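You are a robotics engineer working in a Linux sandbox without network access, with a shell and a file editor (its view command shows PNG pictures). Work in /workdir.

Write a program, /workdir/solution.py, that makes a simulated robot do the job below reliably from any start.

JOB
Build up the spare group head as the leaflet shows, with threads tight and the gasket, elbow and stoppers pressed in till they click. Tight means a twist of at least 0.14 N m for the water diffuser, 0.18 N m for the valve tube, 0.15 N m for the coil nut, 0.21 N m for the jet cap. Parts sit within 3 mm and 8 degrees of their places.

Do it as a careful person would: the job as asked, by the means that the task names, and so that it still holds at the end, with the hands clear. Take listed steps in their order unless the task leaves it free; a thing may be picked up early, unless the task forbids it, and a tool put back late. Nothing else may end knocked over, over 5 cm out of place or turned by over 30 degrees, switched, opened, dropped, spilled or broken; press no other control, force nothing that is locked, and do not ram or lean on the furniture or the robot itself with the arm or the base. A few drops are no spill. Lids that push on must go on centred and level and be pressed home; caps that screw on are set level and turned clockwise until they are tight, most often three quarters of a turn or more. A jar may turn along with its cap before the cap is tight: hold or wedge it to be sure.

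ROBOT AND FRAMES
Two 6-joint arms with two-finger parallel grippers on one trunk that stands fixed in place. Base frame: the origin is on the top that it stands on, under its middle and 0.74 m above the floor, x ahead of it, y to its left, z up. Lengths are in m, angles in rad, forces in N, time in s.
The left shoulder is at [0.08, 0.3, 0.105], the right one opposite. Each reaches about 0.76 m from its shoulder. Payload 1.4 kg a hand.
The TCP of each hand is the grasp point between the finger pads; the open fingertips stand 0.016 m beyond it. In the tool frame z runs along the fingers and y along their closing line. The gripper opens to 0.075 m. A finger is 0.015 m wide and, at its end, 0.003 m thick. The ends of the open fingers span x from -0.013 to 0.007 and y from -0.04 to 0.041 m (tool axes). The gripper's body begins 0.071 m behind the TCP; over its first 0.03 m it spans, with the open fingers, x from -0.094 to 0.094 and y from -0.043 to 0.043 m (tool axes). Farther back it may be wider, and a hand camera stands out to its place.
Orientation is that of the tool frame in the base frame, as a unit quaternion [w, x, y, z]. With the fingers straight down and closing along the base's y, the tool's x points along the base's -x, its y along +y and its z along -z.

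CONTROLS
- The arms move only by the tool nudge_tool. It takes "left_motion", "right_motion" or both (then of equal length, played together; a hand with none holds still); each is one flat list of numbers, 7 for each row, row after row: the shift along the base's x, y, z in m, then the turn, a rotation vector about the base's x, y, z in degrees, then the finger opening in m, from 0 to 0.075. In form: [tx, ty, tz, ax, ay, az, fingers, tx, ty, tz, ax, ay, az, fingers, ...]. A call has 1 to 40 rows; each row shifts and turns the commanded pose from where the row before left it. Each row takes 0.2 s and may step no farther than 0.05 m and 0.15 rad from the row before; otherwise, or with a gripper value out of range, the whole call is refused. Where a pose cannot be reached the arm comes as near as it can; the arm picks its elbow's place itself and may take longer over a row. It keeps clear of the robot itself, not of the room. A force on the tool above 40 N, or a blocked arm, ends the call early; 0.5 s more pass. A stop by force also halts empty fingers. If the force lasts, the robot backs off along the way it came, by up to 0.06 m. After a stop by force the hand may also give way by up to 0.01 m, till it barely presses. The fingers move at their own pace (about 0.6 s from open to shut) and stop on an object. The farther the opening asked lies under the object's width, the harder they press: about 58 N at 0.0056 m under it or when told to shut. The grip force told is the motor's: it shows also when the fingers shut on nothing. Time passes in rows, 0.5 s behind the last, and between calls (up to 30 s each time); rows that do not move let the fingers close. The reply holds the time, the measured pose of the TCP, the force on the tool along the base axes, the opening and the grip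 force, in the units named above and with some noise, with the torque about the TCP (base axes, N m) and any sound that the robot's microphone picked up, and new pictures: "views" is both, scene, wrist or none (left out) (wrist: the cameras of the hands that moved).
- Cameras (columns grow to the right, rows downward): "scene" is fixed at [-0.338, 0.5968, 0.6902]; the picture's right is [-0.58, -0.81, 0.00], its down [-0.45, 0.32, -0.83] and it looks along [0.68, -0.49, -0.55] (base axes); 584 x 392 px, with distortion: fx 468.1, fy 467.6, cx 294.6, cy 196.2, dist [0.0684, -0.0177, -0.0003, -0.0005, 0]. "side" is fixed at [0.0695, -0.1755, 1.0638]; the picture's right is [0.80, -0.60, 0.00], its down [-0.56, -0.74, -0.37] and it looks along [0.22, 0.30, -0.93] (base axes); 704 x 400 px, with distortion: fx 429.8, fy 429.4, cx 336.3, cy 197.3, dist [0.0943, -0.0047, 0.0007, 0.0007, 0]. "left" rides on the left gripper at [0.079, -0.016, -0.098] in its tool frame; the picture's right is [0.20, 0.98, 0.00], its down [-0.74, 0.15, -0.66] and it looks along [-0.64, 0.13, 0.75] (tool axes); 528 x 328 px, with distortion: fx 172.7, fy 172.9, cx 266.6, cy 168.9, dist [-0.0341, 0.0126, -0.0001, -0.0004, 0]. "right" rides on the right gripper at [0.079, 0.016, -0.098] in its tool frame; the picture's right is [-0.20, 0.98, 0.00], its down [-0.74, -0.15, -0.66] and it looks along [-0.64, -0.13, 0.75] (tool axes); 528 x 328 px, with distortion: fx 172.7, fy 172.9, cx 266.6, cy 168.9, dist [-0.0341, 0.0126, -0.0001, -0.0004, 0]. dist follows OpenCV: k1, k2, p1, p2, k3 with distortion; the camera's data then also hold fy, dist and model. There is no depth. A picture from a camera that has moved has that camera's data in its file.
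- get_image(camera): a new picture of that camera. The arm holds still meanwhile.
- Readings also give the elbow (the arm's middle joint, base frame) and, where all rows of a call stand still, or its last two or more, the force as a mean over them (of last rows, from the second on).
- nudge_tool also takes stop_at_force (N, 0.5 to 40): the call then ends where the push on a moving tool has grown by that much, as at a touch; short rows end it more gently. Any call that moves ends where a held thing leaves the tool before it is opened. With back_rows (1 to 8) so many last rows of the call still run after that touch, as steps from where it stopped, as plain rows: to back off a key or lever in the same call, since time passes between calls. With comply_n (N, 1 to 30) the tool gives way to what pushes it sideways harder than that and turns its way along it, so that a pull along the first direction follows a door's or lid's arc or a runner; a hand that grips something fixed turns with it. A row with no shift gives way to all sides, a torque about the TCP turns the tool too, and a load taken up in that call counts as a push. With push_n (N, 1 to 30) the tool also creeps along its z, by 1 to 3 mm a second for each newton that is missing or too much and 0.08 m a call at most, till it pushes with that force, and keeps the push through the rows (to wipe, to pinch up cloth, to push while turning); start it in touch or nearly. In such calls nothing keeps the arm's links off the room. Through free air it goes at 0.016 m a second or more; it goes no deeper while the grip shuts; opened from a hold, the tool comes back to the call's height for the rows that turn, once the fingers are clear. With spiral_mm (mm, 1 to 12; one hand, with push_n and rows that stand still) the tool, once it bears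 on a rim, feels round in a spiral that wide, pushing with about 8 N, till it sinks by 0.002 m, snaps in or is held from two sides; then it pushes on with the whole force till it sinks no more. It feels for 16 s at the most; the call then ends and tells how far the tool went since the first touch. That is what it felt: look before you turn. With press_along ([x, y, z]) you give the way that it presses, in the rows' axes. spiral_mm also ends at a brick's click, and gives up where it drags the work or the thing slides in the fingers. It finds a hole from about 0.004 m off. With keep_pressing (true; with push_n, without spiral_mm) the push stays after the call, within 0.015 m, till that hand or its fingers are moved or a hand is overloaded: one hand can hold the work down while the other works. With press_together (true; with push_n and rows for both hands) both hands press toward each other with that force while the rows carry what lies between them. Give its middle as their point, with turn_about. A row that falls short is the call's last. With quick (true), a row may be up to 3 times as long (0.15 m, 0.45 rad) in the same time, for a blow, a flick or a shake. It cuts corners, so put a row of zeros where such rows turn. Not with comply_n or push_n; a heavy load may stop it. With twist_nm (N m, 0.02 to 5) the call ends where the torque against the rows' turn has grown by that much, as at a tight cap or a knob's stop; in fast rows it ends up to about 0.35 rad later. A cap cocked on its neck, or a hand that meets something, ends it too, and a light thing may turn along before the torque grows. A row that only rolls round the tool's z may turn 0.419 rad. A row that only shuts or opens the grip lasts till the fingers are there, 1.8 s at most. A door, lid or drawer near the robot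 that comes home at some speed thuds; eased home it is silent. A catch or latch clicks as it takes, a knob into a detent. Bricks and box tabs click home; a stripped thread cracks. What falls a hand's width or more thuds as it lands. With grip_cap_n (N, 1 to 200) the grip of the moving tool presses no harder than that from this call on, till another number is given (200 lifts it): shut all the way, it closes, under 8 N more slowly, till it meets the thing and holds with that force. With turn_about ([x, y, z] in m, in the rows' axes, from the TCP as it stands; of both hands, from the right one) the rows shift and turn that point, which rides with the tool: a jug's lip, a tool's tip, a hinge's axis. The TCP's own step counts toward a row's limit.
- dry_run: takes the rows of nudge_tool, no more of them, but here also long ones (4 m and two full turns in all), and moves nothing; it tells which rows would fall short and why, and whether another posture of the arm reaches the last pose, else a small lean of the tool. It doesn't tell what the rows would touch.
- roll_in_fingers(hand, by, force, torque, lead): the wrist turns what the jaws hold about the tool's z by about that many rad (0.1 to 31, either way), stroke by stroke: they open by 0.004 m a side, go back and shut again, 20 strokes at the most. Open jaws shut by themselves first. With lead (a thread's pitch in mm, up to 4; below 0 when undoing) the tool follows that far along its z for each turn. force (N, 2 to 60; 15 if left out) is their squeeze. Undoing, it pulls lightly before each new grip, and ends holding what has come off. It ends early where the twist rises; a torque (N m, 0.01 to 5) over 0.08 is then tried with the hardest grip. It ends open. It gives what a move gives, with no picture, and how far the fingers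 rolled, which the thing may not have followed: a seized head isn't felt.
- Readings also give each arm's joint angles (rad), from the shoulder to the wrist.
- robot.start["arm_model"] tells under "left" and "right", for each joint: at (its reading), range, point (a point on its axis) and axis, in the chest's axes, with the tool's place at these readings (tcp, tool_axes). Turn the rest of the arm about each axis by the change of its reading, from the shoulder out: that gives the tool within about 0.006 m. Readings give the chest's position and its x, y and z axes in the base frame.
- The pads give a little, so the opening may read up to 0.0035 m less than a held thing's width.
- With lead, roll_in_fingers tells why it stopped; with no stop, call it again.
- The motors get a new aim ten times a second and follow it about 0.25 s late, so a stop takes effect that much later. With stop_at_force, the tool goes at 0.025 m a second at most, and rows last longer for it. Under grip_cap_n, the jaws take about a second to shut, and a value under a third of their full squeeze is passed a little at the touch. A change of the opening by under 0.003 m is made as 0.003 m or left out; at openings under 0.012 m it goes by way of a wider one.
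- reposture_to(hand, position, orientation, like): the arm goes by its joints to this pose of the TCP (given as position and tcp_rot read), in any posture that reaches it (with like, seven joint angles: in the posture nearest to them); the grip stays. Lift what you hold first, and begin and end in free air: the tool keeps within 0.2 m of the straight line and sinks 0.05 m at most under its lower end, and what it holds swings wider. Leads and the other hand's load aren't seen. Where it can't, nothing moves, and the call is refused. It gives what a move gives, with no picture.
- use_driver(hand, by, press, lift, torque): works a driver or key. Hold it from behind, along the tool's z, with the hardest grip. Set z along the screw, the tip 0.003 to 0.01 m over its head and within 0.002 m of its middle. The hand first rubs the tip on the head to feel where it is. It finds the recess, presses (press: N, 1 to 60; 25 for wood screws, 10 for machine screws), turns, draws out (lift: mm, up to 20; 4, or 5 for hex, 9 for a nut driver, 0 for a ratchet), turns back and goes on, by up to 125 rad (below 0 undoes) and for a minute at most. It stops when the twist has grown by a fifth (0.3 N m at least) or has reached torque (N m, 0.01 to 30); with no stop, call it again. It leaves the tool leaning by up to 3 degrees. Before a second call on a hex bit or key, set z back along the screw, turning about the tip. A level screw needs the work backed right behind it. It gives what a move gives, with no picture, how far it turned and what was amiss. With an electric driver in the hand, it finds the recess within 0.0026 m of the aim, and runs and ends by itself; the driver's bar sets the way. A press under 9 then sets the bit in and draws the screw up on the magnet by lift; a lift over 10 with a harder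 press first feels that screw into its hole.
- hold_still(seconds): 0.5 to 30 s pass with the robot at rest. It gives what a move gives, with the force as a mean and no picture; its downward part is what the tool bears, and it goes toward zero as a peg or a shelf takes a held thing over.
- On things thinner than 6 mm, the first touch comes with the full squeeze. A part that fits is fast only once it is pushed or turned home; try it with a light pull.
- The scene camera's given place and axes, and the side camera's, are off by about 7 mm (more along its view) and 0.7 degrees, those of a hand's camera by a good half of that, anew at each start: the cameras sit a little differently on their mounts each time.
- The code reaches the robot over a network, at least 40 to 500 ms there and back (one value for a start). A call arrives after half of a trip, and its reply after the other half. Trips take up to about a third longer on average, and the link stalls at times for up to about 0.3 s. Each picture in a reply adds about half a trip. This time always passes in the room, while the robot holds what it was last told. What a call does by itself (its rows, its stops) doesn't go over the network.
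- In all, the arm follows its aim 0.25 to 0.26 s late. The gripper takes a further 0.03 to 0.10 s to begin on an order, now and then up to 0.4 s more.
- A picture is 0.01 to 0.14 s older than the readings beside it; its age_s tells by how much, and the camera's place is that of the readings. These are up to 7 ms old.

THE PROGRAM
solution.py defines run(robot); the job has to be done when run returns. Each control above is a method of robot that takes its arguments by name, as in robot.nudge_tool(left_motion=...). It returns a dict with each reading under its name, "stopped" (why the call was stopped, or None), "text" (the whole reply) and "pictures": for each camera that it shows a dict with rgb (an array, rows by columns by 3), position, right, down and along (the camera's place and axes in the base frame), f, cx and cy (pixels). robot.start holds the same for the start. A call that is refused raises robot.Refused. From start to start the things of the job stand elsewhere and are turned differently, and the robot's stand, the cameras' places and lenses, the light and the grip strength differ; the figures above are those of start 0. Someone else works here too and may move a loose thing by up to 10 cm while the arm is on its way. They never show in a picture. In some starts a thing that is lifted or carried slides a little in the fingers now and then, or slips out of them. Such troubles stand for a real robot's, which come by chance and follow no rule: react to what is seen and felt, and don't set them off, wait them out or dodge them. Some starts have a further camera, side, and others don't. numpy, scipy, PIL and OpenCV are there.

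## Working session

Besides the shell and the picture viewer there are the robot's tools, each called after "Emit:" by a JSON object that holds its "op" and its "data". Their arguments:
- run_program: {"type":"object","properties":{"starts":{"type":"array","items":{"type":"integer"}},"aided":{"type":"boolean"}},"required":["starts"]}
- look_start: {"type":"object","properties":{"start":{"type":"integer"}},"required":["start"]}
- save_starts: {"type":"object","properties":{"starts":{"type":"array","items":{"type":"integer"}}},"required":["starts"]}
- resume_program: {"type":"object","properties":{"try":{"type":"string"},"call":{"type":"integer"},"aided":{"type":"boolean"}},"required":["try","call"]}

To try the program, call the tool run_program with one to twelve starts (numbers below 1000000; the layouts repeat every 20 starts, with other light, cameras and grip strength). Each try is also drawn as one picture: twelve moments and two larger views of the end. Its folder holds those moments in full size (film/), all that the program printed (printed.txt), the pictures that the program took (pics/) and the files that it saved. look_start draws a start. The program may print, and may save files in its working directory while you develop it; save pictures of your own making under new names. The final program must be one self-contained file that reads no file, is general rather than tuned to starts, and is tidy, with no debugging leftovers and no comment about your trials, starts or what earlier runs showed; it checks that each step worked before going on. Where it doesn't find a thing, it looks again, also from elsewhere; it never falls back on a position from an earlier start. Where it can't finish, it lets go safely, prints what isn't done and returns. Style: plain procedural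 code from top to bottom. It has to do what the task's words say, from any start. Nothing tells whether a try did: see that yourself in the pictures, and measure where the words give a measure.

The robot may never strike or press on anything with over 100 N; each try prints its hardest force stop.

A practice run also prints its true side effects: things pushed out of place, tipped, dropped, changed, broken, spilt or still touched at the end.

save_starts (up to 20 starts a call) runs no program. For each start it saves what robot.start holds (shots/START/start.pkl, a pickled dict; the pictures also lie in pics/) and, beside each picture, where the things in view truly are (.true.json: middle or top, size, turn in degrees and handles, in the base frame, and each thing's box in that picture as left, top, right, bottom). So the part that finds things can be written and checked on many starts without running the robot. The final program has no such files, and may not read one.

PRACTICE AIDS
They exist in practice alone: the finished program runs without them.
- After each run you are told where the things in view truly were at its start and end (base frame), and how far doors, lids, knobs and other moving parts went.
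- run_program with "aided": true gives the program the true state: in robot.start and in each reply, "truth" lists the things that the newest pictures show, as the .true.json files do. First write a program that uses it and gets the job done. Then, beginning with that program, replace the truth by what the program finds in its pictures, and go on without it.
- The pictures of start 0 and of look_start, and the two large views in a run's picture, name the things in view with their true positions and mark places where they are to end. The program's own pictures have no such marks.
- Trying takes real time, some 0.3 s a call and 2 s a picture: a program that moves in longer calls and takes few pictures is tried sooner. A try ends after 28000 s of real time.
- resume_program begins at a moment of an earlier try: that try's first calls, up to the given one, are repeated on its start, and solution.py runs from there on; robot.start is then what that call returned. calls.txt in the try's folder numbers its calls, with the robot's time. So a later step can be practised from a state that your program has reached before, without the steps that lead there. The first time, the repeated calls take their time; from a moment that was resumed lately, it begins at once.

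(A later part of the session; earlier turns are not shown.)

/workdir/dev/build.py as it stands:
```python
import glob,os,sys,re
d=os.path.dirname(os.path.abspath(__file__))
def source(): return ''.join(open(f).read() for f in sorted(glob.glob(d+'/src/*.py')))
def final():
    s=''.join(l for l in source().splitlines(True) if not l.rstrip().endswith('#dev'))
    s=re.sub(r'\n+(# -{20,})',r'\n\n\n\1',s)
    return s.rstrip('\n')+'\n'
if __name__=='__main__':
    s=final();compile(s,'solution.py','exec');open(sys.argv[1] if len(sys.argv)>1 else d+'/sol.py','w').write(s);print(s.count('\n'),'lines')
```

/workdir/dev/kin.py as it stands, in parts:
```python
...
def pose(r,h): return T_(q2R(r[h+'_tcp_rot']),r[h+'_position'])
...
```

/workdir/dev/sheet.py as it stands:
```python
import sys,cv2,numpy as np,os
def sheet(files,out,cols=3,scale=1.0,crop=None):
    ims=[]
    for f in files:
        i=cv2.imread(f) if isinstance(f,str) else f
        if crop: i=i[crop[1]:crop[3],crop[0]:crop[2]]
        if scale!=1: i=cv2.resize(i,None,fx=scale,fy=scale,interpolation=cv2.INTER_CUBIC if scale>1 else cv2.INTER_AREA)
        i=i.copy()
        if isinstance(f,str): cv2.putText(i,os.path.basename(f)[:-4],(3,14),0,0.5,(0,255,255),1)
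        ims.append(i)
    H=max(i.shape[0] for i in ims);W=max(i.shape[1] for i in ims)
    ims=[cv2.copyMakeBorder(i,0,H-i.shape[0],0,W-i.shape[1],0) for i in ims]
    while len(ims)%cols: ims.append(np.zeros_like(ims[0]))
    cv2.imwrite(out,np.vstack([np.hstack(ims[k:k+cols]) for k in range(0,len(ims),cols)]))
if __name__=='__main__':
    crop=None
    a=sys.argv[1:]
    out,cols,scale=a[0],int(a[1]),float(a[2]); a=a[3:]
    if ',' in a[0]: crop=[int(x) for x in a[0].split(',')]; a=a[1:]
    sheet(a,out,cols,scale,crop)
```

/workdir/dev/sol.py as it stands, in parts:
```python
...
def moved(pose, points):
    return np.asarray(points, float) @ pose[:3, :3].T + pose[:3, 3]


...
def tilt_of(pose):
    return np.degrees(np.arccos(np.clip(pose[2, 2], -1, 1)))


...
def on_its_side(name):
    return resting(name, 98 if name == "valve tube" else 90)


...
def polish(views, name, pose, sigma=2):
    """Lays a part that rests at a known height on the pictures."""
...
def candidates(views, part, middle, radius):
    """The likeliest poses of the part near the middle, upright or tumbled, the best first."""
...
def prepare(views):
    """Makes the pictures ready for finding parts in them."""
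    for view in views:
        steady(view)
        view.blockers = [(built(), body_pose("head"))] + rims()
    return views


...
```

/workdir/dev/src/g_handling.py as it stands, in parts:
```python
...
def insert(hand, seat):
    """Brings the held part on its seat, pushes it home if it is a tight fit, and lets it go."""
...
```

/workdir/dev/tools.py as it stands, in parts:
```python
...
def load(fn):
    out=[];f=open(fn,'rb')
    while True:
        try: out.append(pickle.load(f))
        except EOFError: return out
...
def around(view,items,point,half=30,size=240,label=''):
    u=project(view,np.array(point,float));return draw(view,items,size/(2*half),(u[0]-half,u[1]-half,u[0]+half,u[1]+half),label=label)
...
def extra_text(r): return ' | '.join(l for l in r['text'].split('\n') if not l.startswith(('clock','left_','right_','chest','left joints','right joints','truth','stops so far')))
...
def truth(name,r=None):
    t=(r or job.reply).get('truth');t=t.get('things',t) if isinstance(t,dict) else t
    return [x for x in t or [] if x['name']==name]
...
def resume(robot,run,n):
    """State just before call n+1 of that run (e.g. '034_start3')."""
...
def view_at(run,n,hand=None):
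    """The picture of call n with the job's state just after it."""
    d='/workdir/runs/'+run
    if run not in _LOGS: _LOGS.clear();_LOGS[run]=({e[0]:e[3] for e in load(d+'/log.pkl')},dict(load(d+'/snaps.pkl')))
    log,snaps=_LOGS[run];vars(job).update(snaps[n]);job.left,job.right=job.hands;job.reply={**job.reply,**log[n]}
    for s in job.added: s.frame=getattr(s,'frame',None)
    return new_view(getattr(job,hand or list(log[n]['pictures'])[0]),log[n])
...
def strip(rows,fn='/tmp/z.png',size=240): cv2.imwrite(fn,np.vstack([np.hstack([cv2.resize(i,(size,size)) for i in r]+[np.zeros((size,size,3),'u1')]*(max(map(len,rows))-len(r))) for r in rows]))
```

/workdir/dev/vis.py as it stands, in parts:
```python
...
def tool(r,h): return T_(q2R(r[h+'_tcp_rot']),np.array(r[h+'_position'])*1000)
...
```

Emit:
{"op": "run_program", "data": {"starts": [72,73,74,75,78,80,82,83], "aided": true}}

```text
start 72: the program ran to its end; ended at 1714 s after 757 calls; force stops 0; side effects: none; picture: runs/056_start72/film.png
truly, at the start (base frame, m): spare group head middle [0.282, 0.146, 0.028], turned -51.0 degrees; shower cup middle [0.241, 0.482, 0.016], turned -177.0 degrees; valve seal middle [0.243, 0.403, 0.02], turned -91.0 degrees; valve plunger middle [0.301, 0.399, 0.02], turned -91.0 degrees; solenoid coil middle [0.354, 0.367, 0.024], turned -91.0 degrees; coil washer middle [0.246, -0.067, 0.019], turned -90.0 degrees; flow jet middle [0.294, -0.285, 0.011], turned 32.0 degrees; jet strainer middle [0.244, -0.151, 0.017], turned -82.0 degrees; copper ring middle [0.356, -0.13, 0.019], turned -90.0 degrees; water diffuser middle [0.245, 0.346, 0.012], turned -91.0 degrees; blue gasket middle [0.344, 0.475, 0.01], turned -91.0 degrees; valve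 tube middle [0.3, 0.342, 0.041], turned -91.0 degrees; coil nut middle [0.301, -0.067, 0.011], turned -90.0 degrees; drain elbow middle [0.358, -0.067, 0.017], turned -90.0 degrees; jet cap middle [0.365, -0.206, 0.019], turned -123.0 degrees; red stopper middle [0.353, -0.296, 0.01], turned -168.0 degrees
truly, at the end (base frame, m): spare group head middle [0.283, 0.147, 0.028], turned -50.0 degrees; shower cup middle [0.236, 0.203, 0.05], turned 112.0 degrees; valve seal middle [0.288, 0.141, 0.049], turned -162.0 degrees; valve plunger middle [0.288, 0.14, 0.062], turned 179.0 degrees; solenoid coil middle [0.284, 0.138, 0.079], turned -54.0 degrees; coil washer middle [0.288, 0.142, 0.098], turned -72.0 degrees; flow jet middle [0.324, 0.098, 0.051], turned 91.0 degrees; jet strainer middle [0.324, 0.098, 0.059], turned -71.0 degrees; copper ring middle [0.324, 0.098, 0.049], turned -90.0 degrees; water diffuser middle [0.237, 0.202, 0.05], turned -141.0 degrees; blue gasket middle [0.237, 0.202, 0.046], turned -178.0 degrees; valve tube middle [0.288, 0.141, 0.085], turned -141.0 degrees; coil nut middle [0.288, 0.141, 0.103], turned -79.0 degrees; drain elbow middle [0.293, 0.145, 0.121], turned -51.0 degrees; jet cap middle [0.324, 0.098, 0.063], turned -99.0 degrees; red stopper middle [0.377, 0.084, 0.047], turned -115.0 degrees
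The group head is built up.

start 73: the program ran to its end; ended at 1361 s after 735 calls; force stops 0; side effects: none; picture: runs/056_start73/film.png
truly, at the start (base frame, m): spare group head middle [0.237, 0.014, 0.028], turned -174.0 degrees; shower cup middle [0.242, 0.378, 0.016], turned -86.0 degrees; valve seal middle [0.238, 0.301, 0.02], turned -86.0 degrees; valve plunger middle [0.276, 0.332, 0.02], turned 5.0 degrees; solenoid coil middle [0.351, 0.274, 0.024], turned -86.0 degrees; coil washer middle [0.246, -0.167, 0.019], turned -90.0 degrees; flow jet middle [0.242, -0.322, 0.017], turned -3.0 degrees; jet strainer middle [0.358, -0.305, 0.017], turned 80.0 degrees; copper ring middle [0.356, -0.23, 0.019], turned -90.0 degrees; water diffuser middle [0.245, 0.244, 0.012], turned -86.0 degrees; blue gasket middle [0.344, 0.394, 0.01], turned -69.0 degrees; valve tube middle [0.301, 0.245, 0.041], turned -86.0 degrees; coil nut middle [0.301, -0.167, 0.011], turned -90.0 degrees; drain elbow middle [0.358, -0.167, 0.017], turned -90.0 degrees; jet cap middle [0.366, -0.396, 0.013], turned 94.0 degrees; red stopper middle [0.287, -0.345, 0.016], turned 114.0 degrees
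truly, at the end (base frame, m): spare group head middle [0.237, 0.014, 0.028], turned -174.0 degrees; shower cup middle [0.308, 0.021, 0.05], turned -149.0 degrees; valve seal middle [0.229, 0.013, 0.049], turned -151.0 degrees; valve plunger middle [0.229, 0.013, 0.062], turned -69.0 degrees; solenoid coil middle [0.229, 0.017, 0.079], turned -177.0 degrees; coil washer middle [0.228, 0.013, 0.098], turned -74.0 degrees; flow jet middle [0.174, 0.008, 0.051], turned 93.0 degrees; jet strainer middle [0.174, 0.007, 0.059], turned -126.0 degrees; copper ring middle [0.173, 0.008, 0.049], turned -155.0 degrees; water diffuser middle [0.308, 0.021, 0.05], turned -129.0 degrees; blue gasket middle [0.308, 0.021, 0.046], turned 129.0 degrees; valve tube middle [0.229, 0.013, 0.085], turned -102.0 degrees; coil nut middle [0.229, 0.013, 0.103], turned -65.0 degrees; drain elbow middle [0.229, 0.006, 0.121], turned -175.0 degrees; jet cap middle [0.173, 0.008, 0.063], turned -88.0 degrees; red stopper middle [0.125, 0.035, 0.047], turned -158.0 degrees
The group head is built up.

start 74: the program ran to its end; ended at 1371 s after 698 calls; force stops 0; side effects: none; picture: runs/056_start74/film.png
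truly, at the start (base frame, m): spare group head middle [0.247, 0.061, 0.028], turned -173.0 degrees; shower cup middle [0.253, 0.387, 0.016], turned -90.0 degrees; valve seal middle [0.243, 0.31, 0.02], turned -90.0 degrees; valve plunger middle [0.282, 0.325, 0.02], turned 87.0 degrees; solenoid coil middle [0.354, 0.275, 0.024], turned -90.0 degrees; coil washer middle [0.246, -0.167, 0.019], turned -90.0 degrees; flow jet middle [0.299, -0.278, 0.017], turned -10.0 degrees; jet strainer middle [0.353, -0.273, 0.017], turned -58.0 degrees; copper ring middle [0.356, -0.23, 0.019], turned -90.0 degrees; water diffuser middle [0.246, 0.253, 0.012], turned -90.0 degrees; blue gasket middle [0.343, 0.383, 0.01], turned -90.0 degrees; valve tube middle [0.301, 0.25, 0.041], turned -90.0 degrees; coil nut middle [0.301, -0.167, 0.011], turned -90.0 degrees; drain elbow middle [0.358, -0.167, 0.017], turned -90.0 degrees; jet cap middle [0.299, -0.391, 0.013], turned -70.0 degrees; red stopper middle [0.368, -0.347, 0.016], turned 97.0 degrees
truly, at the end (base frame, m): spare group head middle [0.247, 0.061, 0.028], turned -173.0 degrees; shower cup middle [0.318, 0.07, 0.05], turned 178.0 degrees; valve seal middle [0.239, 0.06, 0.049], turned -155.0 degrees; valve plunger middle [0.239, 0.06, 0.062], turned 23.0 degrees; solenoid coil middle [0.239, 0.065, 0.079], turned -174.0 degrees; coil washer middle [0.239, 0.061, 0.098], turned -88.0 degrees; flow jet middle [0.184, 0.053, 0.051], turned 134.0 degrees; jet strainer middle [0.183, 0.054, 0.059], turned -159.0 degrees; copper ring middle [0.183, 0.053, 0.049], turned -116.0 degrees; water diffuser middle [0.318, 0.069, 0.05], turned -142.0 degrees; blue gasket middle [0.318, 0.069, 0.046], turned 100.0 degrees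; valve tube middle [0.239, 0.06, 0.085], turned -94.0 degrees; coil nut middle [0.239, 0.06, 0.103], turned -66.0 degrees; drain elbow middle [0.24, 0.053, 0.121], turned -170.0 degrees; jet cap middle [0.183, 0.053, 0.063], turned 33.0 degrees; red stopper middle [0.135, 0.08, 0.047], turned -66.0 degrees
The group head is built up.

start 75: the program ran to its end; ended at 1660 s after 765 calls; force stops 0; side effects: none; picture: runs/056_start75/film.png
truly, at the start (base frame, m): spare group head middle [0.233, 0.05, 0.028], turned 47.0 degrees; shower cup middle [0.253, 0.387, 0.016], turned -90.0 degrees; valve seal middle [0.243, 0.31, 0.02], turned -90.0 degrees; valve plunger middle [0.301, 0.307, 0.02], turned -90.0 degrees; solenoid coil middle [0.354, 0.275, 0.024], turned -90.0 degrees; coil washer middle [0.246, -0.167, 0.019], turned -90.0 degrees; flow jet middle [0.307, -0.244, 0.017], turned -86.0 degrees; jet strainer middle [0.312, -0.314, 0.017], turned 72.0 degrees; copper ring middle [0.356, -0.23, 0.019], turned -90.0 degrees; water diffuser middle [0.246, 0.253, 0.012], turned -90.0 degrees; blue gasket middle [0.343, 0.383, 0.01], turned -90.0 degrees; valve tube middle [0.301, 0.25, 0.041], turned -90.0 degrees; coil nut middle [0.301, -0.167, 0.011], turned -90.0 degrees; drain elbow middle [0.358, -0.167, 0.017], turned -90.0 degrees; jet cap middle [0.353, -0.303, 0.019], turned -90.0 degrees; red stopper middle [0.347, -0.39, 0.01], turned -175.0 degrees
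truly, at the end (base frame, m): spare group head middle [0.233, 0.05, 0.028], turned 47.0 degrees; shower cup middle [0.184, -0.003, 0.05], turned -171.0 degrees; valve seal middle [0.239, 0.056, 0.049], turned -146.0 degrees; valve plunger middle [0.238, 0.056, 0.062], turned 170.0 degrees; solenoid coil middle [0.242, 0.052, 0.079], turned 46.0 degrees; coil washer middle [0.238, 0.056, 0.098], turned -61.0 degrees; jet strainer middle [0.276, 0.097, 0.059], turned 128.0 degrees; copper ring middle [0.277, 0.096, 0.049], turned 120.0 degrees; water diffuser middle [0.184, -0.003, 0.05], turned -143.0 degrees; blue gasket middle [0.184, -0.003, 0.046], turned 135.0 degrees; valve tube middle [0.239, 0.056, 0.085], turned -95.0 degrees; coil nut middle [0.239, 0.056, 0.103], turned -60.0 degrees; drain elbow middle [0.234, 0.06, 0.121], turned 48.0 degrees; jet cap middle [0.277, 0.097, 0.063], turned -40.0 degrees; red stopper middle [0.284, 0.151, 0.047], turned -52.0 degrees; red napkin middle [0.264, -0.533, 0.018], its own corners [[0.197, -0.45, 0.005], [0.176, -0.61, 0.005], [0.356, -0.594, 0.005], [0.324, -0.449, 0.005]], 33% lying open
The group head is built up.

start 78: the program ran to its end; ended at 1396 s after 782 calls; force stops 0; side effects: none; picture: runs/056_start78/film.png
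truly, at the start (base frame, m): spare group head middle [0.257, 0.017, 0.028], turned -152.0 degrees; shower cup middle [0.253, 0.387, 0.016], turned -90.0 degrees; valve seal middle [0.243, 0.31, 0.02], turned -90.0 degrees; valve plunger middle [0.301, 0.307, 0.02], turned -90.0 degrees; solenoid coil middle [0.354, 0.275, 0.024], turned -90.0 degrees; coil washer middle [0.246, -0.167, 0.019], turned -90.0 degrees; flow jet middle [0.257, -0.343, 0.017], turned 44.0 degrees; jet strainer middle [0.348, -0.39, 0.011], turned 150.0 degrees; copper ring middle [0.356, -0.23, 0.019], turned -90.0 degrees; water diffuser middle [0.246, 0.253, 0.012], turned -90.0 degrees; blue gasket middle [0.343, 0.383, 0.01], turned -90.0 degrees; valve tube middle [0.301, 0.25, 0.041], turned -90.0 degrees; coil nut middle [0.301, -0.167, 0.011], turned -90.0 degrees; drain elbow middle [0.358, -0.167, 0.017], turned -90.0 degrees; jet cap middle [0.261, -0.393, 0.013], turned 166.0 degrees; red stopper middle [0.244, -0.246, 0.016], turned 105.0 degrees
truly, at the end (base frame, m): spare group head middle [0.257, 0.017, 0.028], turned -152.0 degrees; shower cup middle [0.32, 0.051, 0.05], turned 180.0 degrees; valve seal middle [0.25, 0.013, 0.049], turned -145.0 degrees; valve plunger middle [0.25, 0.013, 0.062], turned 170.0 degrees; solenoid coil middle [0.248, 0.018, 0.079], turned -152.0 degrees; coil washer middle [0.249, 0.013, 0.098], turned -62.0 degrees; copper ring middle [0.2, -0.013, 0.049], turned -47.0 degrees; water diffuser middle [0.32, 0.051, 0.05], turned -150.0 degrees; blue gasket middle [0.32, 0.051, 0.046], turned 88.0 degrees; valve tube middle [0.25, 0.013, 0.085], turned -93.0 degrees; coil nut middle [0.25, 0.013, 0.103], turned -70.0 degrees; drain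 elbow middle [0.253, 0.008, 0.121], turned -151.0 degrees; jet cap middle [0.2, -0.013, 0.063], turned -86.0 degrees; red stopper middle [0.176, -0.062, 0.047], turned -177.0 degrees; red stopper middle [0.146, -0.006, 0.047], turned 176.0 degrees; red napkin middle [0.264, -0.533, 0.018], its own corners [[0.197, -0.45, 0.005], [0.176, -0.61, 0.005], [0.356, -0.594, 0.005], [0.324, -0.449, 0.005]], 33% lying open
The group head is built up.

start 80: the program ran to its end; ended at 1618 s after 710 calls; force stops 1, the hardest at 40 N; side effects: none; picture: runs/056_start80/film.png
truly, at the start (base frame, m): spare group head middle [0.276, 0.053, 0.028], turned -164.0 degrees; shower cup middle [0.253, 0.437, 0.016], turned -90.0 degrees; valve seal middle [0.243, 0.36, 0.02], turned -90.0 degrees; valve plunger middle [0.298, 0.504, 0.014], turned 43.0 degrees; solenoid coil middle [0.354, 0.325, 0.024], turned -90.0 degrees; coil washer middle [0.246, -0.117, 0.019], turned -90.0 degrees; flow jet middle [0.286, -0.18, 0.017], turned 25.0 degrees; jet strainer middle [0.315, -0.344, 0.011], turned 28.0 degrees; copper ring middle [0.356, -0.18, 0.019], turned -90.0 degrees; water diffuser middle [0.246, 0.303, 0.012], turned -90.0 degrees; blue gasket middle [0.343, 0.433, 0.01], turned -90.0 degrees; valve tube middle [0.301, 0.3, 0.041], turned -90.0 degrees; coil nut middle [0.301, -0.117, 0.011], turned -90.0 degrees; drain elbow middle [0.358, -0.117, 0.017], turned -90.0 degrees; jet cap middle [0.365, -0.236, 0.019], turned 144.0 degrees; red stopper middle [0.272, -0.241, 0.016], turned -131.0 degrees
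truly, at the end (base frame, m): spare group head middle [0.276, 0.053, 0.028], turned -164.0 degrees; shower cup middle [0.345, 0.073, 0.05], turned -164.0 degrees; valve seal middle [0.269, 0.051, 0.049], turned -164.0 degrees; solenoid coil middle [0.341, 0.288, 0.023], turned 127.0 degrees; coil washer middle [0.246, -0.117, 0.019], turned -90.0 degrees; flow jet middle [0.215, 0.035, 0.051], turned 35.0 degrees; jet strainer middle [0.215, 0.035, 0.059], turned 165.0 degrees; copper ring middle [0.215, 0.035, 0.049], turned -144.0 degrees; water diffuser middle [0.346, 0.073, 0.05], turned 165.0 degrees; blue gasket middle [0.346, 0.073, 0.046], turned -29.0 degrees; valve tube middle [0.269, 0.051, 0.085], turned 156.0 degrees; coil nut middle [0.301, -0.117, 0.011], turned -90.0 degrees; drain elbow middle [0.358, -0.117, 0.017], turned -90.0 degrees; jet cap middle [0.215, 0.035, 0.063], turned 72.0 degrees; red stopper middle [0.272, -0.241, 0.016], turned -131.0 degrees; red stopper middle [0.25, -0.343, 0.01], turned -20.0 degrees
Stopped because neither arm can bring the solenoid coil to the head. Not fitted: solenoid coil, coil washer, coil nut, drain elbow, red stopper, red stopper.

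start 82: the program ran to its end; ended at 1571 s after 788 calls; force stops 0; side effects: none; picture: runs/056_start82/film.png
truly, at the start (base frame, m): spare group head middle [0.297, 0.043, 0.028], turned 75.0 degrees; shower cup middle [0.244, 0.375, 0.016], turned -87.0 degrees; valve seal middle [0.239, 0.297, 0.02], turned -87.0 degrees; valve plunger middle [0.351, 0.321, 0.02], turned 59.0 degrees; solenoid coil middle [0.352, 0.269, 0.024], turned -87.0 degrees; coil washer middle [0.246, -0.167, 0.019], turned -90.0 degrees; flow jet middle [0.285, -0.271, 0.017], turned 148.0 degrees; jet strainer middle [0.301, -0.23, 0.017], turned -90.0 degrees; copper ring middle [0.356, -0.23, 0.019], turned -90.0 degrees; water diffuser middle [0.245, 0.241, 0.012], turned -87.0 degrees; blue gasket middle [0.335, 0.376, 0.01], turned -87.0 degrees; valve tube middle [0.3, 0.241, 0.041], turned -87.0 degrees; coil nut middle [0.301, -0.167, 0.011], turned -90.0 degrees; drain elbow middle [0.358, -0.167, 0.017], turned -90.0 degrees; jet cap middle [0.245, -0.339, 0.019], turned 119.0 degrees; red stopper middle [0.238, -0.254, 0.016], turned -29.0 degrees
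truly, at the end (base frame, m): spare group head middle [0.298, 0.043, 0.028], turned 75.0 degrees; shower cup middle [0.279, -0.026, 0.05], turned 146.0 degrees; valve seal middle [0.3, 0.051, 0.049], turned -134.0 degrees; valve plunger middle [0.3, 0.051, 0.062], turned 133.0 degrees; solenoid coil middle [0.305, 0.049, 0.079], turned 72.0 degrees; coil washer middle [0.3, 0.051, 0.098], turned -79.0 degrees; flow jet middle [0.314, 0.105, 0.051], turned -154.0 degrees; jet strainer middle [0.315, 0.106, 0.059], turned -56.0 degrees; copper ring middle [0.314, 0.105, 0.049], turned -47.0 degrees; water diffuser middle [0.279, -0.026, 0.05], turned -163.0 degrees; blue gasket middle [0.279, -0.026, 0.046], turned -170.0 degrees; valve tube middle [0.3, 0.051, 0.085], turned -102.0 degrees; coil nut middle [0.3, 0.051, 0.103], turned -77.0 degrees; drain elbow middle [0.293, 0.052, 0.121], turned 76.0 degrees; jet cap middle [0.314, 0.105, 0.063], turned -101.0 degrees; red stopper middle [0.295, 0.157, 0.047], turned 48.0 degrees
The group head is built up.

start 83: the program ran to its end; ended at 3558 s after 1132 calls; force stops 0; side effects: none; picture: runs/056_start83/film.png
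truly, at the start (base frame, m): spare group head middle [0.241, 0.018, 0.028], turned 163.0 degrees; shower cup middle [0.253, 0.387, 0.016], turned -90.0 degrees; valve seal middle [0.243, 0.31, 0.02], turned -90.0 degrees; valve plunger middle [0.313, 0.454, 0.014], turned 104.0 degrees; solenoid coil middle [0.354, 0.275, 0.024], turned -90.0 degrees; coil washer middle [0.246, -0.167, 0.019], turned -90.0 degrees; flow jet middle [0.343, -0.391, 0.011], turned 156.0 degrees; jet strainer middle [0.313, -0.296, 0.017], turned -94.0 degrees; copper ring middle [0.356, -0.23, 0.019], turned -90.0 degrees; water diffuser middle [0.246, 0.253, 0.012], turned -90.0 degrees; blue gasket middle [0.343, 0.383, 0.01], turned -90.0 degrees; valve tube middle [0.301, 0.25, 0.041], turned -90.0 degrees; coil nut middle [0.301, -0.167, 0.011], turned -90.0 degrees; drain elbow middle [0.358, -0.167, 0.017], turned -90.0 degrees; jet cap middle [0.269, -0.265, 0.019], turned 82.0 degrees; red stopper middle [0.249, -0.335, 0.016], turned 177.0 degrees
truly, at the end (base frame, m): spare group head middle [0.241, 0.018, 0.028], turned 163.0 degrees; shower cup middle [0.31, -0.004, 0.05], turned -156.0 degrees; valve seal middle [0.233, 0.021, 0.049], turned -149.0 degrees; valve plunger middle [0.234, 0.02, 0.062], turned -28.0 degrees; solenoid coil middle [0.234, 0.026, 0.079], turned 167.0 degrees; coil washer middle [0.234, 0.02, 0.098], turned -70.0 degrees; flow jet middle [0.18, 0.038, 0.051], turned -20.0 degrees; jet strainer middle [0.181, 0.038, 0.059], turned -110.0 degrees; copper ring middle [0.179, 0.037, 0.049], turned -157.0 degrees; water diffuser middle [0.31, -0.004, 0.05], turned -124.0 degrees; blue gasket middle [0.31, -0.004, 0.046], turned -146.0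 degrees; valve tube middle [0.233, 0.02, 0.085], turned -101.0 degrees; coil nut middle [0.233, 0.02, 0.103], turned -61.0 degrees; drain elbow middle [0.231, 0.014, 0.121], turned 164.0 degrees; jet cap middle [0.18, 0.037, 0.063], turned 157.0 degrees; red stopper middle [0.127, 0.02, 0.047], turned -87.0 degrees
Stopped because the red stopper is nowhere to be seen. Not fitted: red stopper.
```

```bash
cd /workdir; cat dev/tr.sh; dev/tr.sh 056 | cut -c1-170 | head -70
```

```text
#!/bin/bash
# troubles and oddities of a batch: dev/tr.sh 052
for d in /workdir/runs/$1_*; do echo "== $(basename $d) $(tail -1 $d/notes.txt | cut -c1-60)"; grep -E "^(STEP|TROUBLE|FAILED|  head moved|  found again| plan.*\[)|leant|passed its|out of reach" $d/notes.txt | awk '/^STEP/{s=$2" "$3;next}{print s": "$0}' | cut -c1-${W:-170}; done
== 056_start72 END 757 1714.0 []
jet cap: TROUBLE 328 the jet cap did not come tight <63.9 -0.1 z51-77 y95 t0>
== 056_start73 END 735 1361.0 []
== 056_start74 END 698 1371.0 []
== 056_start75 END 765 1660.2 []
valve seal: TROUBLE 332 there is no clear way for the right arm <197.0 170.0 z18-21 y-137 t0>
solenoid coil:  plan 487 left cost 9.8 lean 0 [175. 175.   0.]
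== 056_start78 END 782 1395.6 []
copper ring: TROUBLE 217 stopped in row 13 (right hand): the held thing left the tool; the commanded pose is now the measured one <21.6 96.1 z0-2 y78 t0>
coil washer: TROUBLE 565 the coil washer has tipped in the fingers <7.6 -0.6 z96-100 y81 t3>
== 056_start80 END 710 1617.8 ['solenoid coil', 'coil washer', 'coil nut', 
blue gasket: TROUBLE 178 the blue gasket did not go home <-77.2 -0.8 z51-68 y70 t5>
blue gasket:   #228 nudge_tool: stopped in row 3 (left hand): the force on the tool passed its limit at 40 N (the readings are from after the stop); the commanded pose is
blue gasket: TROUBLE 228 stopped in row 3 (left hand): the force on the tool passed its limit at 40 N (the readings are from after the stop); the commanded pose is now th
blue gasket: TROUBLE 278 the blue gasket did not go home <-70.6 -6.8 z46-56 y138 t1>
blue gasket: TROUBLE 326 the blue gasket did not go home <-70.7 -3.6 z45-56 y135 t1>
valve plunger: TROUBLE 558 the valve plunger is not where it was <-145.5 -427.5 z0-28 y-153 t0>
solenoid coil: TROUBLE 664 stopped in row 4 (left hand): the held thing left the tool; the commanded pose is now the measured one <-127.3 -208.0 z6-40 y-69 t90>
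solenoid coil: TROUBLE 670 neither arm can bring the solenoid coil to the head <-127.3 -208.0 z6-40 y-69 t90>
solenoid coil: TROUBLE 676 neither arm can bring the solenoid coil to the head <-127.3 -208.0 z6-40 y-69 t90>
solenoid coil: TROUBLE 682 neither arm can bring the solenoid coil to the head <-127.3 -208.0 z6-40 y-69 t90>
solenoid coil: TROUBLE 688 neither arm can bring the solenoid coil to the head <-127.3 -208.0 z6-40 y-69 t90>
solenoid coil: TROUBLE 694 neither arm can bring the solenoid coil to the head <-127.3 -208.0 z6-40 y-69 t90>
solenoid coil: TROUBLE 700 neither arm can bring the solenoid coil to the head <-127.3 -208.0 z6-40 y-69 t90>
solenoid coil: TROUBLE 706 neither arm can bring the solenoid coil to the head <-127.3 -208.0 z6-40 y-69 t90>
== 056_start82 END 788 1570.9 []
drain elbow:  plan 644 right cost 10.8 lean 20 [150.01  25.02   0.04]
red stopper: TROUBLE 759 the red stopper does not go on <109.3 32.4 z37-57 y-27 t0>
== 056_start83 END 1132 3557.5 ['red stopper']
shower cup: TROUBLE 93 the shower cup is not where it was <77.0 -334.1 z6-26 y107 t0>
red stopper:  plan 744 right cost 57.1 lean 146 [ 158.71 -153.17   15.28]
red stopper:  plan 777 left cost 58.1 lean 152 [184.27 150.    15.28]
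red stopper: TROUBLE 800 stopped in row 31 (left hand): the held thing left the tool; the commanded pose is now the measured one <109.6 31.4 z37-57 y110 t0>
red stopper: TROUBLE 855 the red stopper is nowhere to be seen <109.6 31.4 z37-57 y110 t0>
red stopper: TROUBLE 904 the red stopper is nowhere to be seen <109.6 31.4 z37-57 y110 t0>
red stopper: TROUBLE 947 the red stopper is nowhere to be seen <109.6 31.4 z37-57 y110 t0>
red stopper: TROUBLE 1001 the red stopper is nowhere to be seen <109.6 31.4 z37-57 y110 t0>
red stopper: TROUBLE 1045 the red stopper is nowhere to be seen <109.6 31.4 z37-57 y110 t0>
red stopper: TROUBLE 1084 the red stopper is nowhere to be seen <109.6 31.4 z37-57 y110 t0>
red stopper: TROUBLE 1128 the red stopper is nowhere to be seen <109.6 31.4 z37-57 y110 t0>
```

```bash
cd /workdir; awk '/STEP solenoid/{f=1;print;next} /^STEP/{f=0} f' runs/056_start80/notes.txt | grep -vE "^   obs|^    end" | cut -c1-190 | head -90; ls runs/056_start80/*.png
```

```text
STEP solenoid coil 656 clock 1352.8 04:27:12
 plan 656 left cost 8.7 lean 15 direct
  pick m0.60 n230 err [ 8.8  2.  -1.1] yaw -0 tilt 0.1/0
  gripped 662 33.5 38.3 [-0.  -0.  -1.2]
  crept [-0.3 -0.1  0. ] [np.float64(0.53)]
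  low m0.53 n196 err [ 9.2  2.2 -0.9] yaw -1 tilt 0.4/0
  held [0. 0.]:0.52 m0.52 n196 err [ 9.   1.3 -0.7] yaw -1 tilt 1.4/1
  #664 nudge_tool: stopped in row 4 (left hand): the held thing left the tool; the commanded pose is now the measured one
TROUBLE 664 stopped in row 4 (left hand): the held thing left the tool; the commanded pose is now the measured one <-127.3 -208.0 z6-40 y-69 t90>
  candidate [345. 272.  23.] 0.71 <-127.3 -208.0 z6-40 y-69 t90>
  found solenoid coil [350. 290.  23.] tilt 90 merit 0.71
TROUBLE 670 neither arm can bring the solenoid coil to the head <-127.3 -208.0 z6-40 y-69 t90>
  candidate [345. 271.  23.] 0.69 <-127.3 -208.0 z6-40 y-69 t90>
  found solenoid coil [350. 289.  23.] tilt 90 merit 0.69
TROUBLE 676 neither arm can bring the solenoid coil to the head <-127.3 -208.0 z6-40 y-69 t90>
  candidate [345. 271.  23.] 0.70 <-127.3 -208.0 z6-40 y-69 t90>
  found solenoid coil [350. 288.  23.] tilt 90 merit 0.70
TROUBLE 682 neither arm can bring the solenoid coil to the head <-127.3 -208.0 z6-40 y-69 t90>
  candidate [345. 271.  23.] 0.68 <-127.3 -208.0 z6-40 y-69 t90>
  found solenoid coil [350. 288.  23.] tilt 90 merit 0.68
TROUBLE 688 neither arm can bring the solenoid coil to the head <-127.3 -208.0 z6-40 y-69 t90>
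  candidate [345. 270.  23.] 0.71 <-127.3 -208.0 z6-40 y-69 t90>
  found solenoid coil [350. 288.  23.] tilt 90 merit 0.71
TROUBLE 694 neither arm can bring the solenoid coil to the head <-127.3 -208.0 z6-40 y-69 t90>
  candidate [345. 270.  23.] 0.69 <-127.3 -208.0 z6-40 y-69 t90>
  found solenoid coil [350. 288.  23.] tilt 90 merit 0.69
TROUBLE 700 neither arm can bring the solenoid coil to the head <-127.3 -208.0 z6-40 y-69 t90>
  candidate [345. 270.  23.] 0.73 <-127.3 -208.0 z6-40 y-69 t90>
  found solenoid coil [350. 288.  23.] tilt 90 merit 0.73
TROUBLE 706 neither arm can bring the solenoid coil to the head <-127.3 -208.0 z6-40 y-69 t90>
END 710 1617.8 ['solenoid coil', 'coil washer', 'coil nut', 'drain elbow', 'red stopper', 'red stopper']
runs/056_start80/dbg_092_water_diffuser.png
runs/056_start80/dbg_115_shower_cup.png
runs/056_start80/dbg_346_blue_gasket.png
runs/056_start80/dbg_373_flow_jet.png
runs/056_start80/dbg_400_jet_strainer.png
runs/056_start80/dbg_437_copper_ring.png
runs/056_start80/dbg_492_jet_cap.png
runs/056_start80/dbg_556_valve_seal.png
runs/056_start80/dbg_588_valve_plunger.png
runs/056_start80/dbg_656_valve_tube.png
runs/056_start80/dbg_710_end.png
runs/056_start80/film.png
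```

```bash
cd /workdir; awk '/STEP red stopper/{f++;} f>=2' runs/056_start83/notes.txt | grep -vE "^   obs|^    end|  low [0-9]" | cut -c1-150 | head -60; python - <<'E'
import sys; sys.path.insert(0,'/workdir/dev')
from tools import *
log=load('/workdir/runs/056_start83/log.pkl')
last=None
for n,nm,kw,r in log:
    if n>770:
        t=[(np.round(np.array(x['centre'])*1000).tolist(),x['tilt']) for x in truth('red stopper',r)] if r.get('truth') else None
        if t and t!=last: print(n,t);last=t
        if 795<=n<=803: print(n,r['left_position'],r['left_width'],extra_text(r)[:200])
E
```

```text
STEP red stopper 744 clock 1424.5 04:33:34
 plan 744 right cost 57.1 lean 146 [ 158.71 -153.17   15.28]
  pick m0.48 n89 err [ 126.3 -438.1  -37. ] yaw 87 tilt 179.9/0
  feel 3.3 m0.25 n101 err [ 124.2 -432.6  -34.1] yaw 87 tilt 179.9/0
  gripped 763 15.3 57.9 [-3.6  4.8  3.2]
  crept [-2.3 -0.3  0. ] [np.float64(0.29), np.float64(0.29), np.float64(0.28)]
  low m0.29 n52 err [ 122.8 -433.   -34.4] yaw 87 tilt 180.0/0
  held [1. 0.]:0.28 m0.27 n52 err [ 116.9 -431.2   -6.8] yaw 87 tilt 179.7/0
  held [ 0.  -6.5]:0.31 m0.30 n50 err [  25.1 -171.5   -2.5] yaw 113 tilt 112.6/0
  open 773 20.0 <109.6 31.4 z37-57 y110 t0>
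  candidate [ 150. -147.   20.] 0.73 <109.6 31.4 z37-57 y110 t0>
  found red stopper [ 150. -147.   10.] tilt 180 merit 0.73
 plan 777 left cost 58.1 lean 152 [184.27 150.    15.28]
  pick m0.15 n87 err [  24.  -164.8  -35.4] yaw 87 tilt 179.9/0
  feel 0.9 m0.15 n101 err [  18.8 -158.3  -34.4] yaw 87 tilt 179.9/0
  gripped 798 21.2 57.5 [ 0.1 -0.5  1.3]
  crept [-0.1 -0.   0. ] [np.float64(0.11)]
  low m0.11 n85 err [  23.8 -164.5  -34.8] yaw 87 tilt 179.9/0
  shut [4.5 0. ]:0.10 m0.06 n85 err [  24.4 -165.1   -7.7] yaw 87 tilt 179.5/0
  held [  0.  -10.5]:0.11 m0.06 n85 err [  24.4 -165.1   -7.7] yaw 87 tilt 179.5/0
  #800 nudge_tool: stopped in row 31 (left hand): the held thing left the tool; the commanded pose is now the measured one
TROUBLE 800 stopped in row 31 (left hand): the held thing left the tool; the commanded pose is now the measured one <109.6 31.4 z37-57 y110 t0>
  candidate [119. 145.   9.] 0.35 <109.6 31.4 z37-57 y110 t0>
  candidate [125. 140.   8.] 0.13 <109.6 31.4 z37-57 y110 t0>
  candidate [123. 155.   8.] 0.12 <109.6 31.4 z37-57 y110 t0>
  candidate [122. 141.   8.] 0.30 <109.6 31.4 z37-57 y110 t0>
  candidate [123. 139.   8.] 0.13 <109.6 31.4 z37-57 y110 t0>
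  candidate [118. 144.   9.] 0.35 <109.6 31.4 z37-57 y110 t0>
  candidate [119. 144.   9.] 0.34 <109.6 31.4 z37-57 y110 t0>
  candidate [ 140. -603.    9.] 0.29 <109.6 31.4 z37-57 y110 t0>
  candidate [ 139. -627.    9.] 0.26 <109.6 31.4 z37-57 y110 t0>
TROUBLE 855 the red stopper is nowhere to be seen <109.6 31.4 z37-57 y110 t0>
  candidate [125. 143.   8.] 0.12 <109.6 31.4 z37-57 y110 t0>
  candidate [125. 146.   8.] 0.06 <109.6 31.4 z37-57 y110 t0>
  candidate [126. 152.   8.] 0.06 <109.6 31.4 z37-57 y110 t0>
  candidate [123. 142.   8.] 0.14 <109.6 31.4 z37-57 y110 t0>
  candidate [123. 148.   9.] 0.17 <109.6 31.4 z37-57 y110 t0>
  candidate [124. 148.   9.] 0.14 <109.6 31.4 z37-57 y110 t0>
  candidate None 0.36 <109.6 31.4 z37-57 y110 t0>
  candidate [ 140. -635.    8.] 0.25 <109.6 31.4 z37-57 y110 t0>
  candidate [ 140. -634.    8.] 0.25 <109.6 31.4 z37-57 y110 t0>
TROUBLE 904 the red stopper is nowhere to be seen <109.6 31.4 z37-57 y110 t0>
  candidate [124. 148.   8.] 0.11 <109.6 31.4 z37-57 y110 t0>
  candidate [122. 157.   8.] 0.11 <109.6 31.4 z37-57 y110 t0>
  candidate [125. 145.   8.] 0.09 <109.6 31.4 z37-57 y110 t0>
  candidate [123. 142.   8.] 0.17 <109.6 31.4 z37-57 y110 t0>
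  candidate [124. 140.   9.] 0.12 <109.6 31.4 z37-57 y110 t0>
  candidate [125. 149.   8.] 0.07 <109.6 31.4 z37-57 y110 t0>
  candidate [ 141. -606.    9.] 0.29 <109.6 31.4 z37-57 y110 t0>
  candidate [ 141. -635.    8.] 0.25 <109.6 31.4 z37-57 y110 t0>
  candidate [ 141. -622.    8.] 0.23 <109.6 31.4 z37-57 y110 t0>
TROUBLE 947 the red stopper is nowhere to be seen <109.6 31.4 z37-57 y110 t0>
  candidate [123. 154.   8.] 0.13 <109.6 31.4 z37-57 y110 t0>
  candidate [126. 145.   8.] 0.11 <109.6 31.4 z37-57 y110 t0>
  candidate [125. 142.   8.] 0.11 <109.6 31.4 z37-57 y110 t0>
  candidate [118. 139.   9.] 0.32 <109.6 31.4 z37-57 y110 t0>
  candidate [124. 148.   8.] 0.12 <109.6 31.4 z37-57 y110 t0>
  candidate [124. 140.   9.] 0.11 <109.6 31.4 z37-57 y110 t0>
  candidate [119. 139.   9.] 0.33 <109.6 31.4 z37-57 y110 t0>
  candidate None 0.36 <109.6 31.4 z37-57 y110 t0>
771 [([127.0, 20.0, 47.0], 0)]
795 [0.1534, -0.1516, 0.0321] 0.0285 
796 [0.1542, -0.1509, 0.0308] 0.0285 
797 [0.1541, -0.1523, 0.0316] 0.0285 
798 [0.154, -0.1523, 0.0316] 0.0212 
799 [0.1544, -0.1522, 0.0588] 0.0212 
800 [0.1868, 0.1445, 0.0541] 0.0 stopped in row 31 (left hand): the held thing left the tool; the commanded pose is now the measured one
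801 [0.1868, 0.1445, 0.0541] 0.0 
802 [0.1867, 0.1445, 0.0541] 0.025 
803 [0.1861, 0.1457, 0.0784] 0.025 
```

View /workdir/runs/056_start83/film.png

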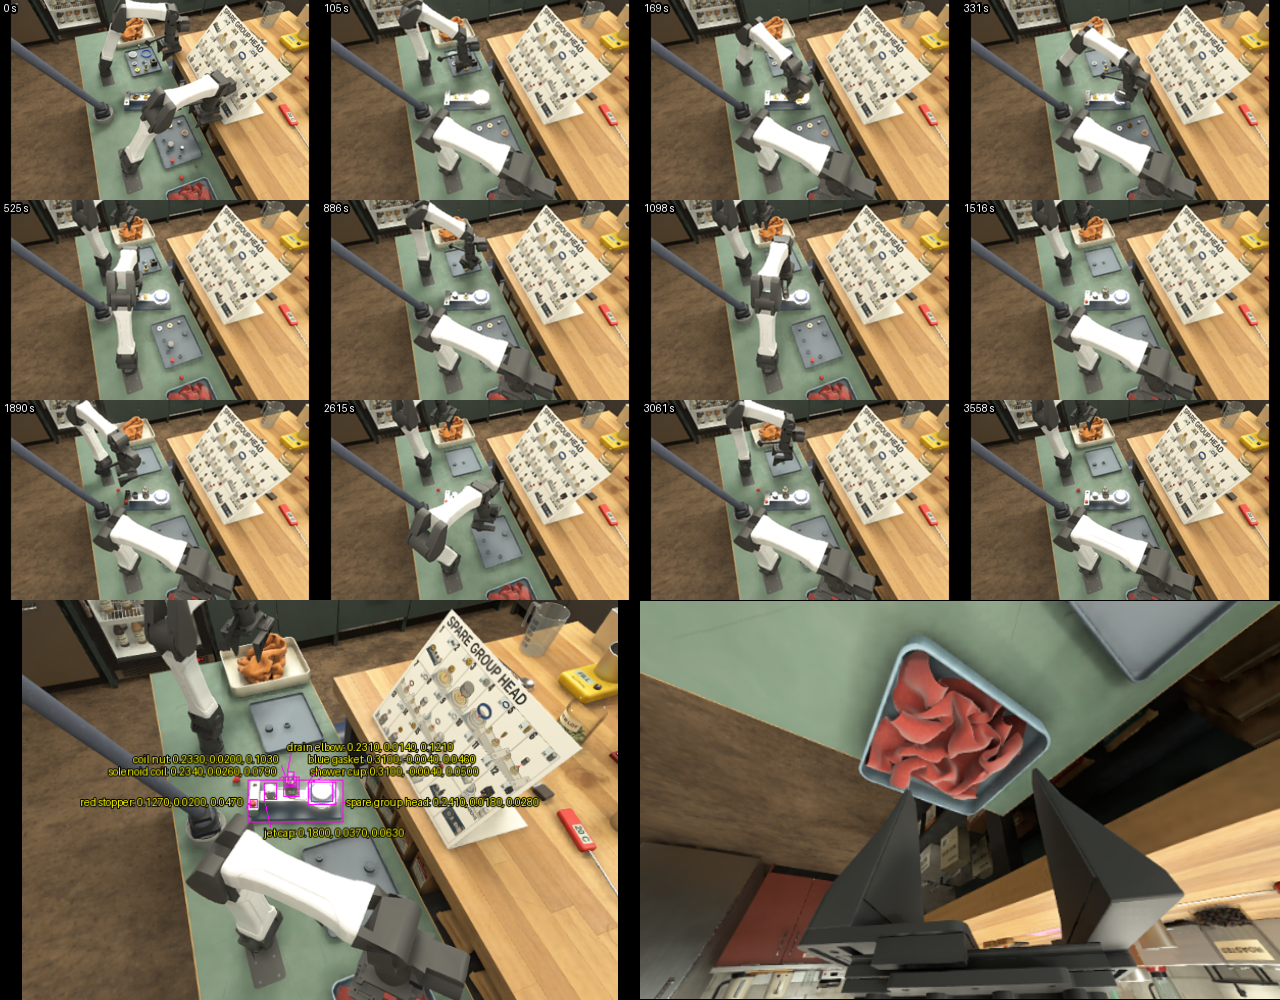

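```bash
cd /workdir; ls runs/056_start83/dbg*; cat > /tmp/t.py <<'E'
import sys; sys.path.insert(0,'/workdir/dev')
from tools import *
R='056_start83'
log=load('/workdir/runs/'+R+'/log.pkl')
ns=[n for n,nm,kw,r in log if 744<n<=812 and r['pictures']]
print(ns)
ims=[]
for n in ns[:18]:
    v=view_at(R,n)
    p=job.parts[0]; h=v.hand
    P=p.pose if p.pose is not None else (v.tool@p.grip)
    c=moved(P,[0,0,10])
    ims.append(around(v,[],c,30,240,label='%d %s'%(n,h.name)))
strip([ims[:6],ims[6:12],ims[12:]] if len(ims)>12 else [ims[:6],ims[6:]],'/tmp/z.png',220)
E
python /tmp/t.py
```

```text
runs/056_start83/dbg_091_water_diffuser.png
runs/056_start83/dbg_1132_end.png
runs/056_start83/dbg_125_shower_cup.png
runs/056_start83/dbg_159_blue_gasket.png
runs/056_start83/dbg_187_flow_jet.png
runs/056_start83/dbg_215_jet_strainer.png
runs/056_start83/dbg_259_copper_ring.png
runs/056_start83/dbg_352_jet_cap.png
runs/056_start83/dbg_418_valve_seal.png
runs/056_start83/dbg_441_valve_plunger.png
runs/056_start83/dbg_511_valve_tube.png
runs/056_start83/dbg_546_solenoid_coil.png
runs/056_start83/dbg_580_coil_washer.png
runs/056_start83/dbg_678_coil_nut.png
runs/056_start83/dbg_712_drain_elbow.png
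runs/056_start83/dbg_744_red_stopper.png
[746, 755, 763, 764, 765, 775, 776, 777, 780, 790, 798, 799, 800, 804, 805, 806, 807, 808, 809, 810, 811, 812]
```

View /tmp/z.png

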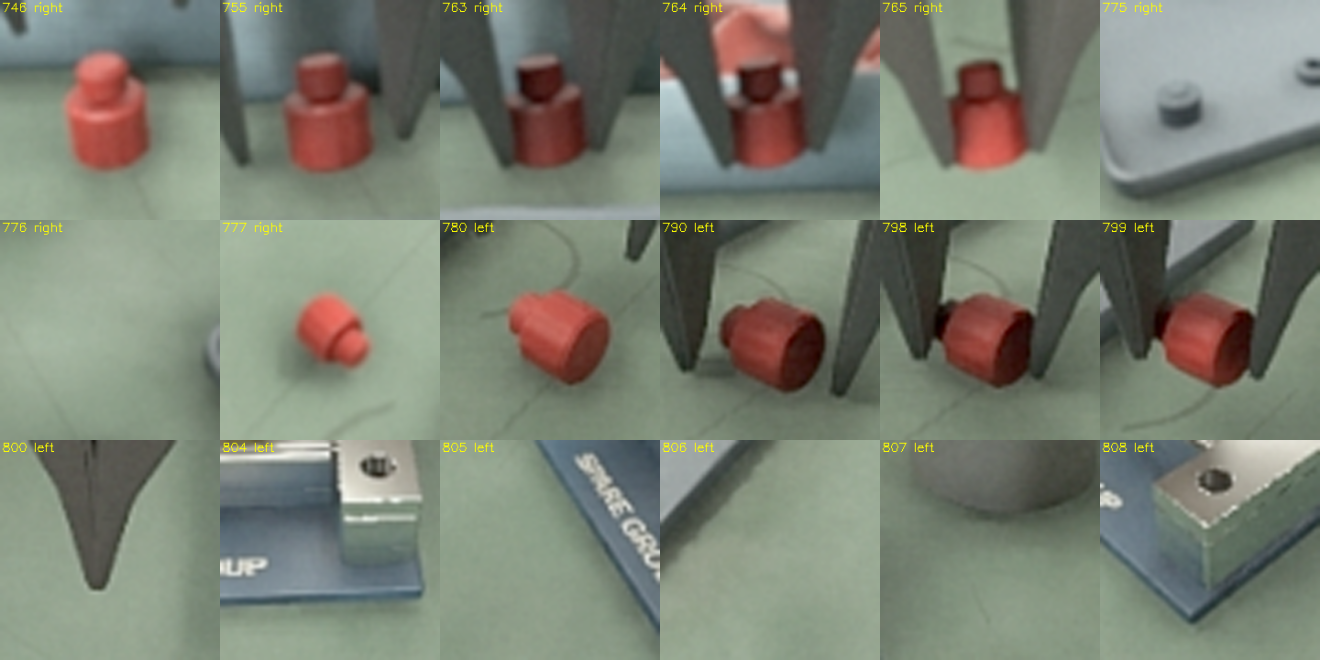

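```bash
cd /workdir; for d in runs/04[0-9]_* runs/05[0-9]_*; do grep -hE "^TROUBLE.*(left the tool|slipped out)" -B400 $d/notes.txt 2>/dev/null | awk -v d=$(basename $d) '/^STEP/{s=$2" "$3} /^TROUBLE.*(left the tool|slipped out)/{n=index($0,"<"); print d, s, $2, (n?substr($0,n,45):"")}'; done; ls -d runs/04[0-9]_* runs/05[0-9]_* | wc -l
cat > /tmp/t.py <<'E'
import sys; sys.path.insert(0,'/workdir/dev')
from tools import *
import tools
R='056_start83'
resume(None,R,777)
vs=[view_at(R,n) for n in (775,776,777)]
vs=prepare(vs);p=job.parts[0]
for c in candidates(vs,p,p.last,125)[:6]: print(c.pose[:3,3].round(),round(tilt_of(c.pose)),round(c.match,2),round(c.merit,2),c.count)
for y in range(0,360,30):
    c=polish(vs,p.name,at(150,-147,0,y)@on_its_side(p.name));print(y,c.pose[:3,3].round(),round(c.match,2),round(c.merit,2),c.count)
E
python /tmp/t.py 2>&1 | grep -v obs
```

```text
045_start11 shower cup 97 <3.0 296.9 z6-26 y-83 t0>
046_start35 water diffuser 32 <156.7 131.1 z6-18 y-133 t0>
046_start36 shower cup 94 <222.2 -280.7 z6-26 y156 t0>
049_start37 jet strainer 239 <155.0 -90.0 z0-19 y-102 t87>
049_start39 copper ring 261 <-195.3 101.7 z6-8 y47 t0>
052_start57 jet cap 319 <129.0 -480.0 z0-26 y-85 t0>
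052_start57 valve tube 655 <74.0 156.0 z7-76 y-90 t0>
053_start61 jet cap 264 <169.4 -222.3 z6-32 y-76 t0>
053_start66 solenoid coil 553 <115.3 179.3 z6-42 y-104 t0>
053_start66 solenoid coil 569 <120.1 173.8 z6-42 y-103 t0>
056_start78 copper ring 217 <21.6 96.1 z0-2 y78 t0>
056_start80 solenoid coil 664 <-127.3 -208.0 z6-40 y-69 t90>
056_start83 red stopper 800 <109.6 31.4 z37-57 y110 t0>
54
[ 151. -147.   20.] 180 0.37 0.65 195.0
[ 151. -147.   20.] 180 0.37 0.65 195.0
[ 163. -151.    8.] 90 0.39 0.63 177.0
[ 151. -147.   20.] 180 0.37 0.63 195.0
[ 151. -147.   20.] 180 0.37 0.63 195.0
[ 151. -147.   20.] 180 0.37 0.63 195.0
0 [ 136. -145.    8.] 0.23 0.5 183.0
30 [ 137. -158.    8.] 0.11 0.39 186.0
60 [ 142. -158.    8.] 0.13 0.42 188.0
90 [ 150. -160.    8.] 0.14 0.42 188.0
120 [ 157. -158.    8.] 0.14 0.4 181.0
150 [ 162. -152.    8.] 0.4 0.63 177.0
180 [ 163. -146.    8.] 0.23 0.46 176.0
210 [ 161. -143.    8.] 0.15 0.4 176.0
240 [ 157. -136.    9.] 0.17 0.45 178.0
270 [ 149. -133.    8.] 0.13 0.41 178.0
300 [ 142. -136.    8.] 0.15 0.42 173.0
330 [ 138. -140.    8.] 0.28 0.54 181.0
```

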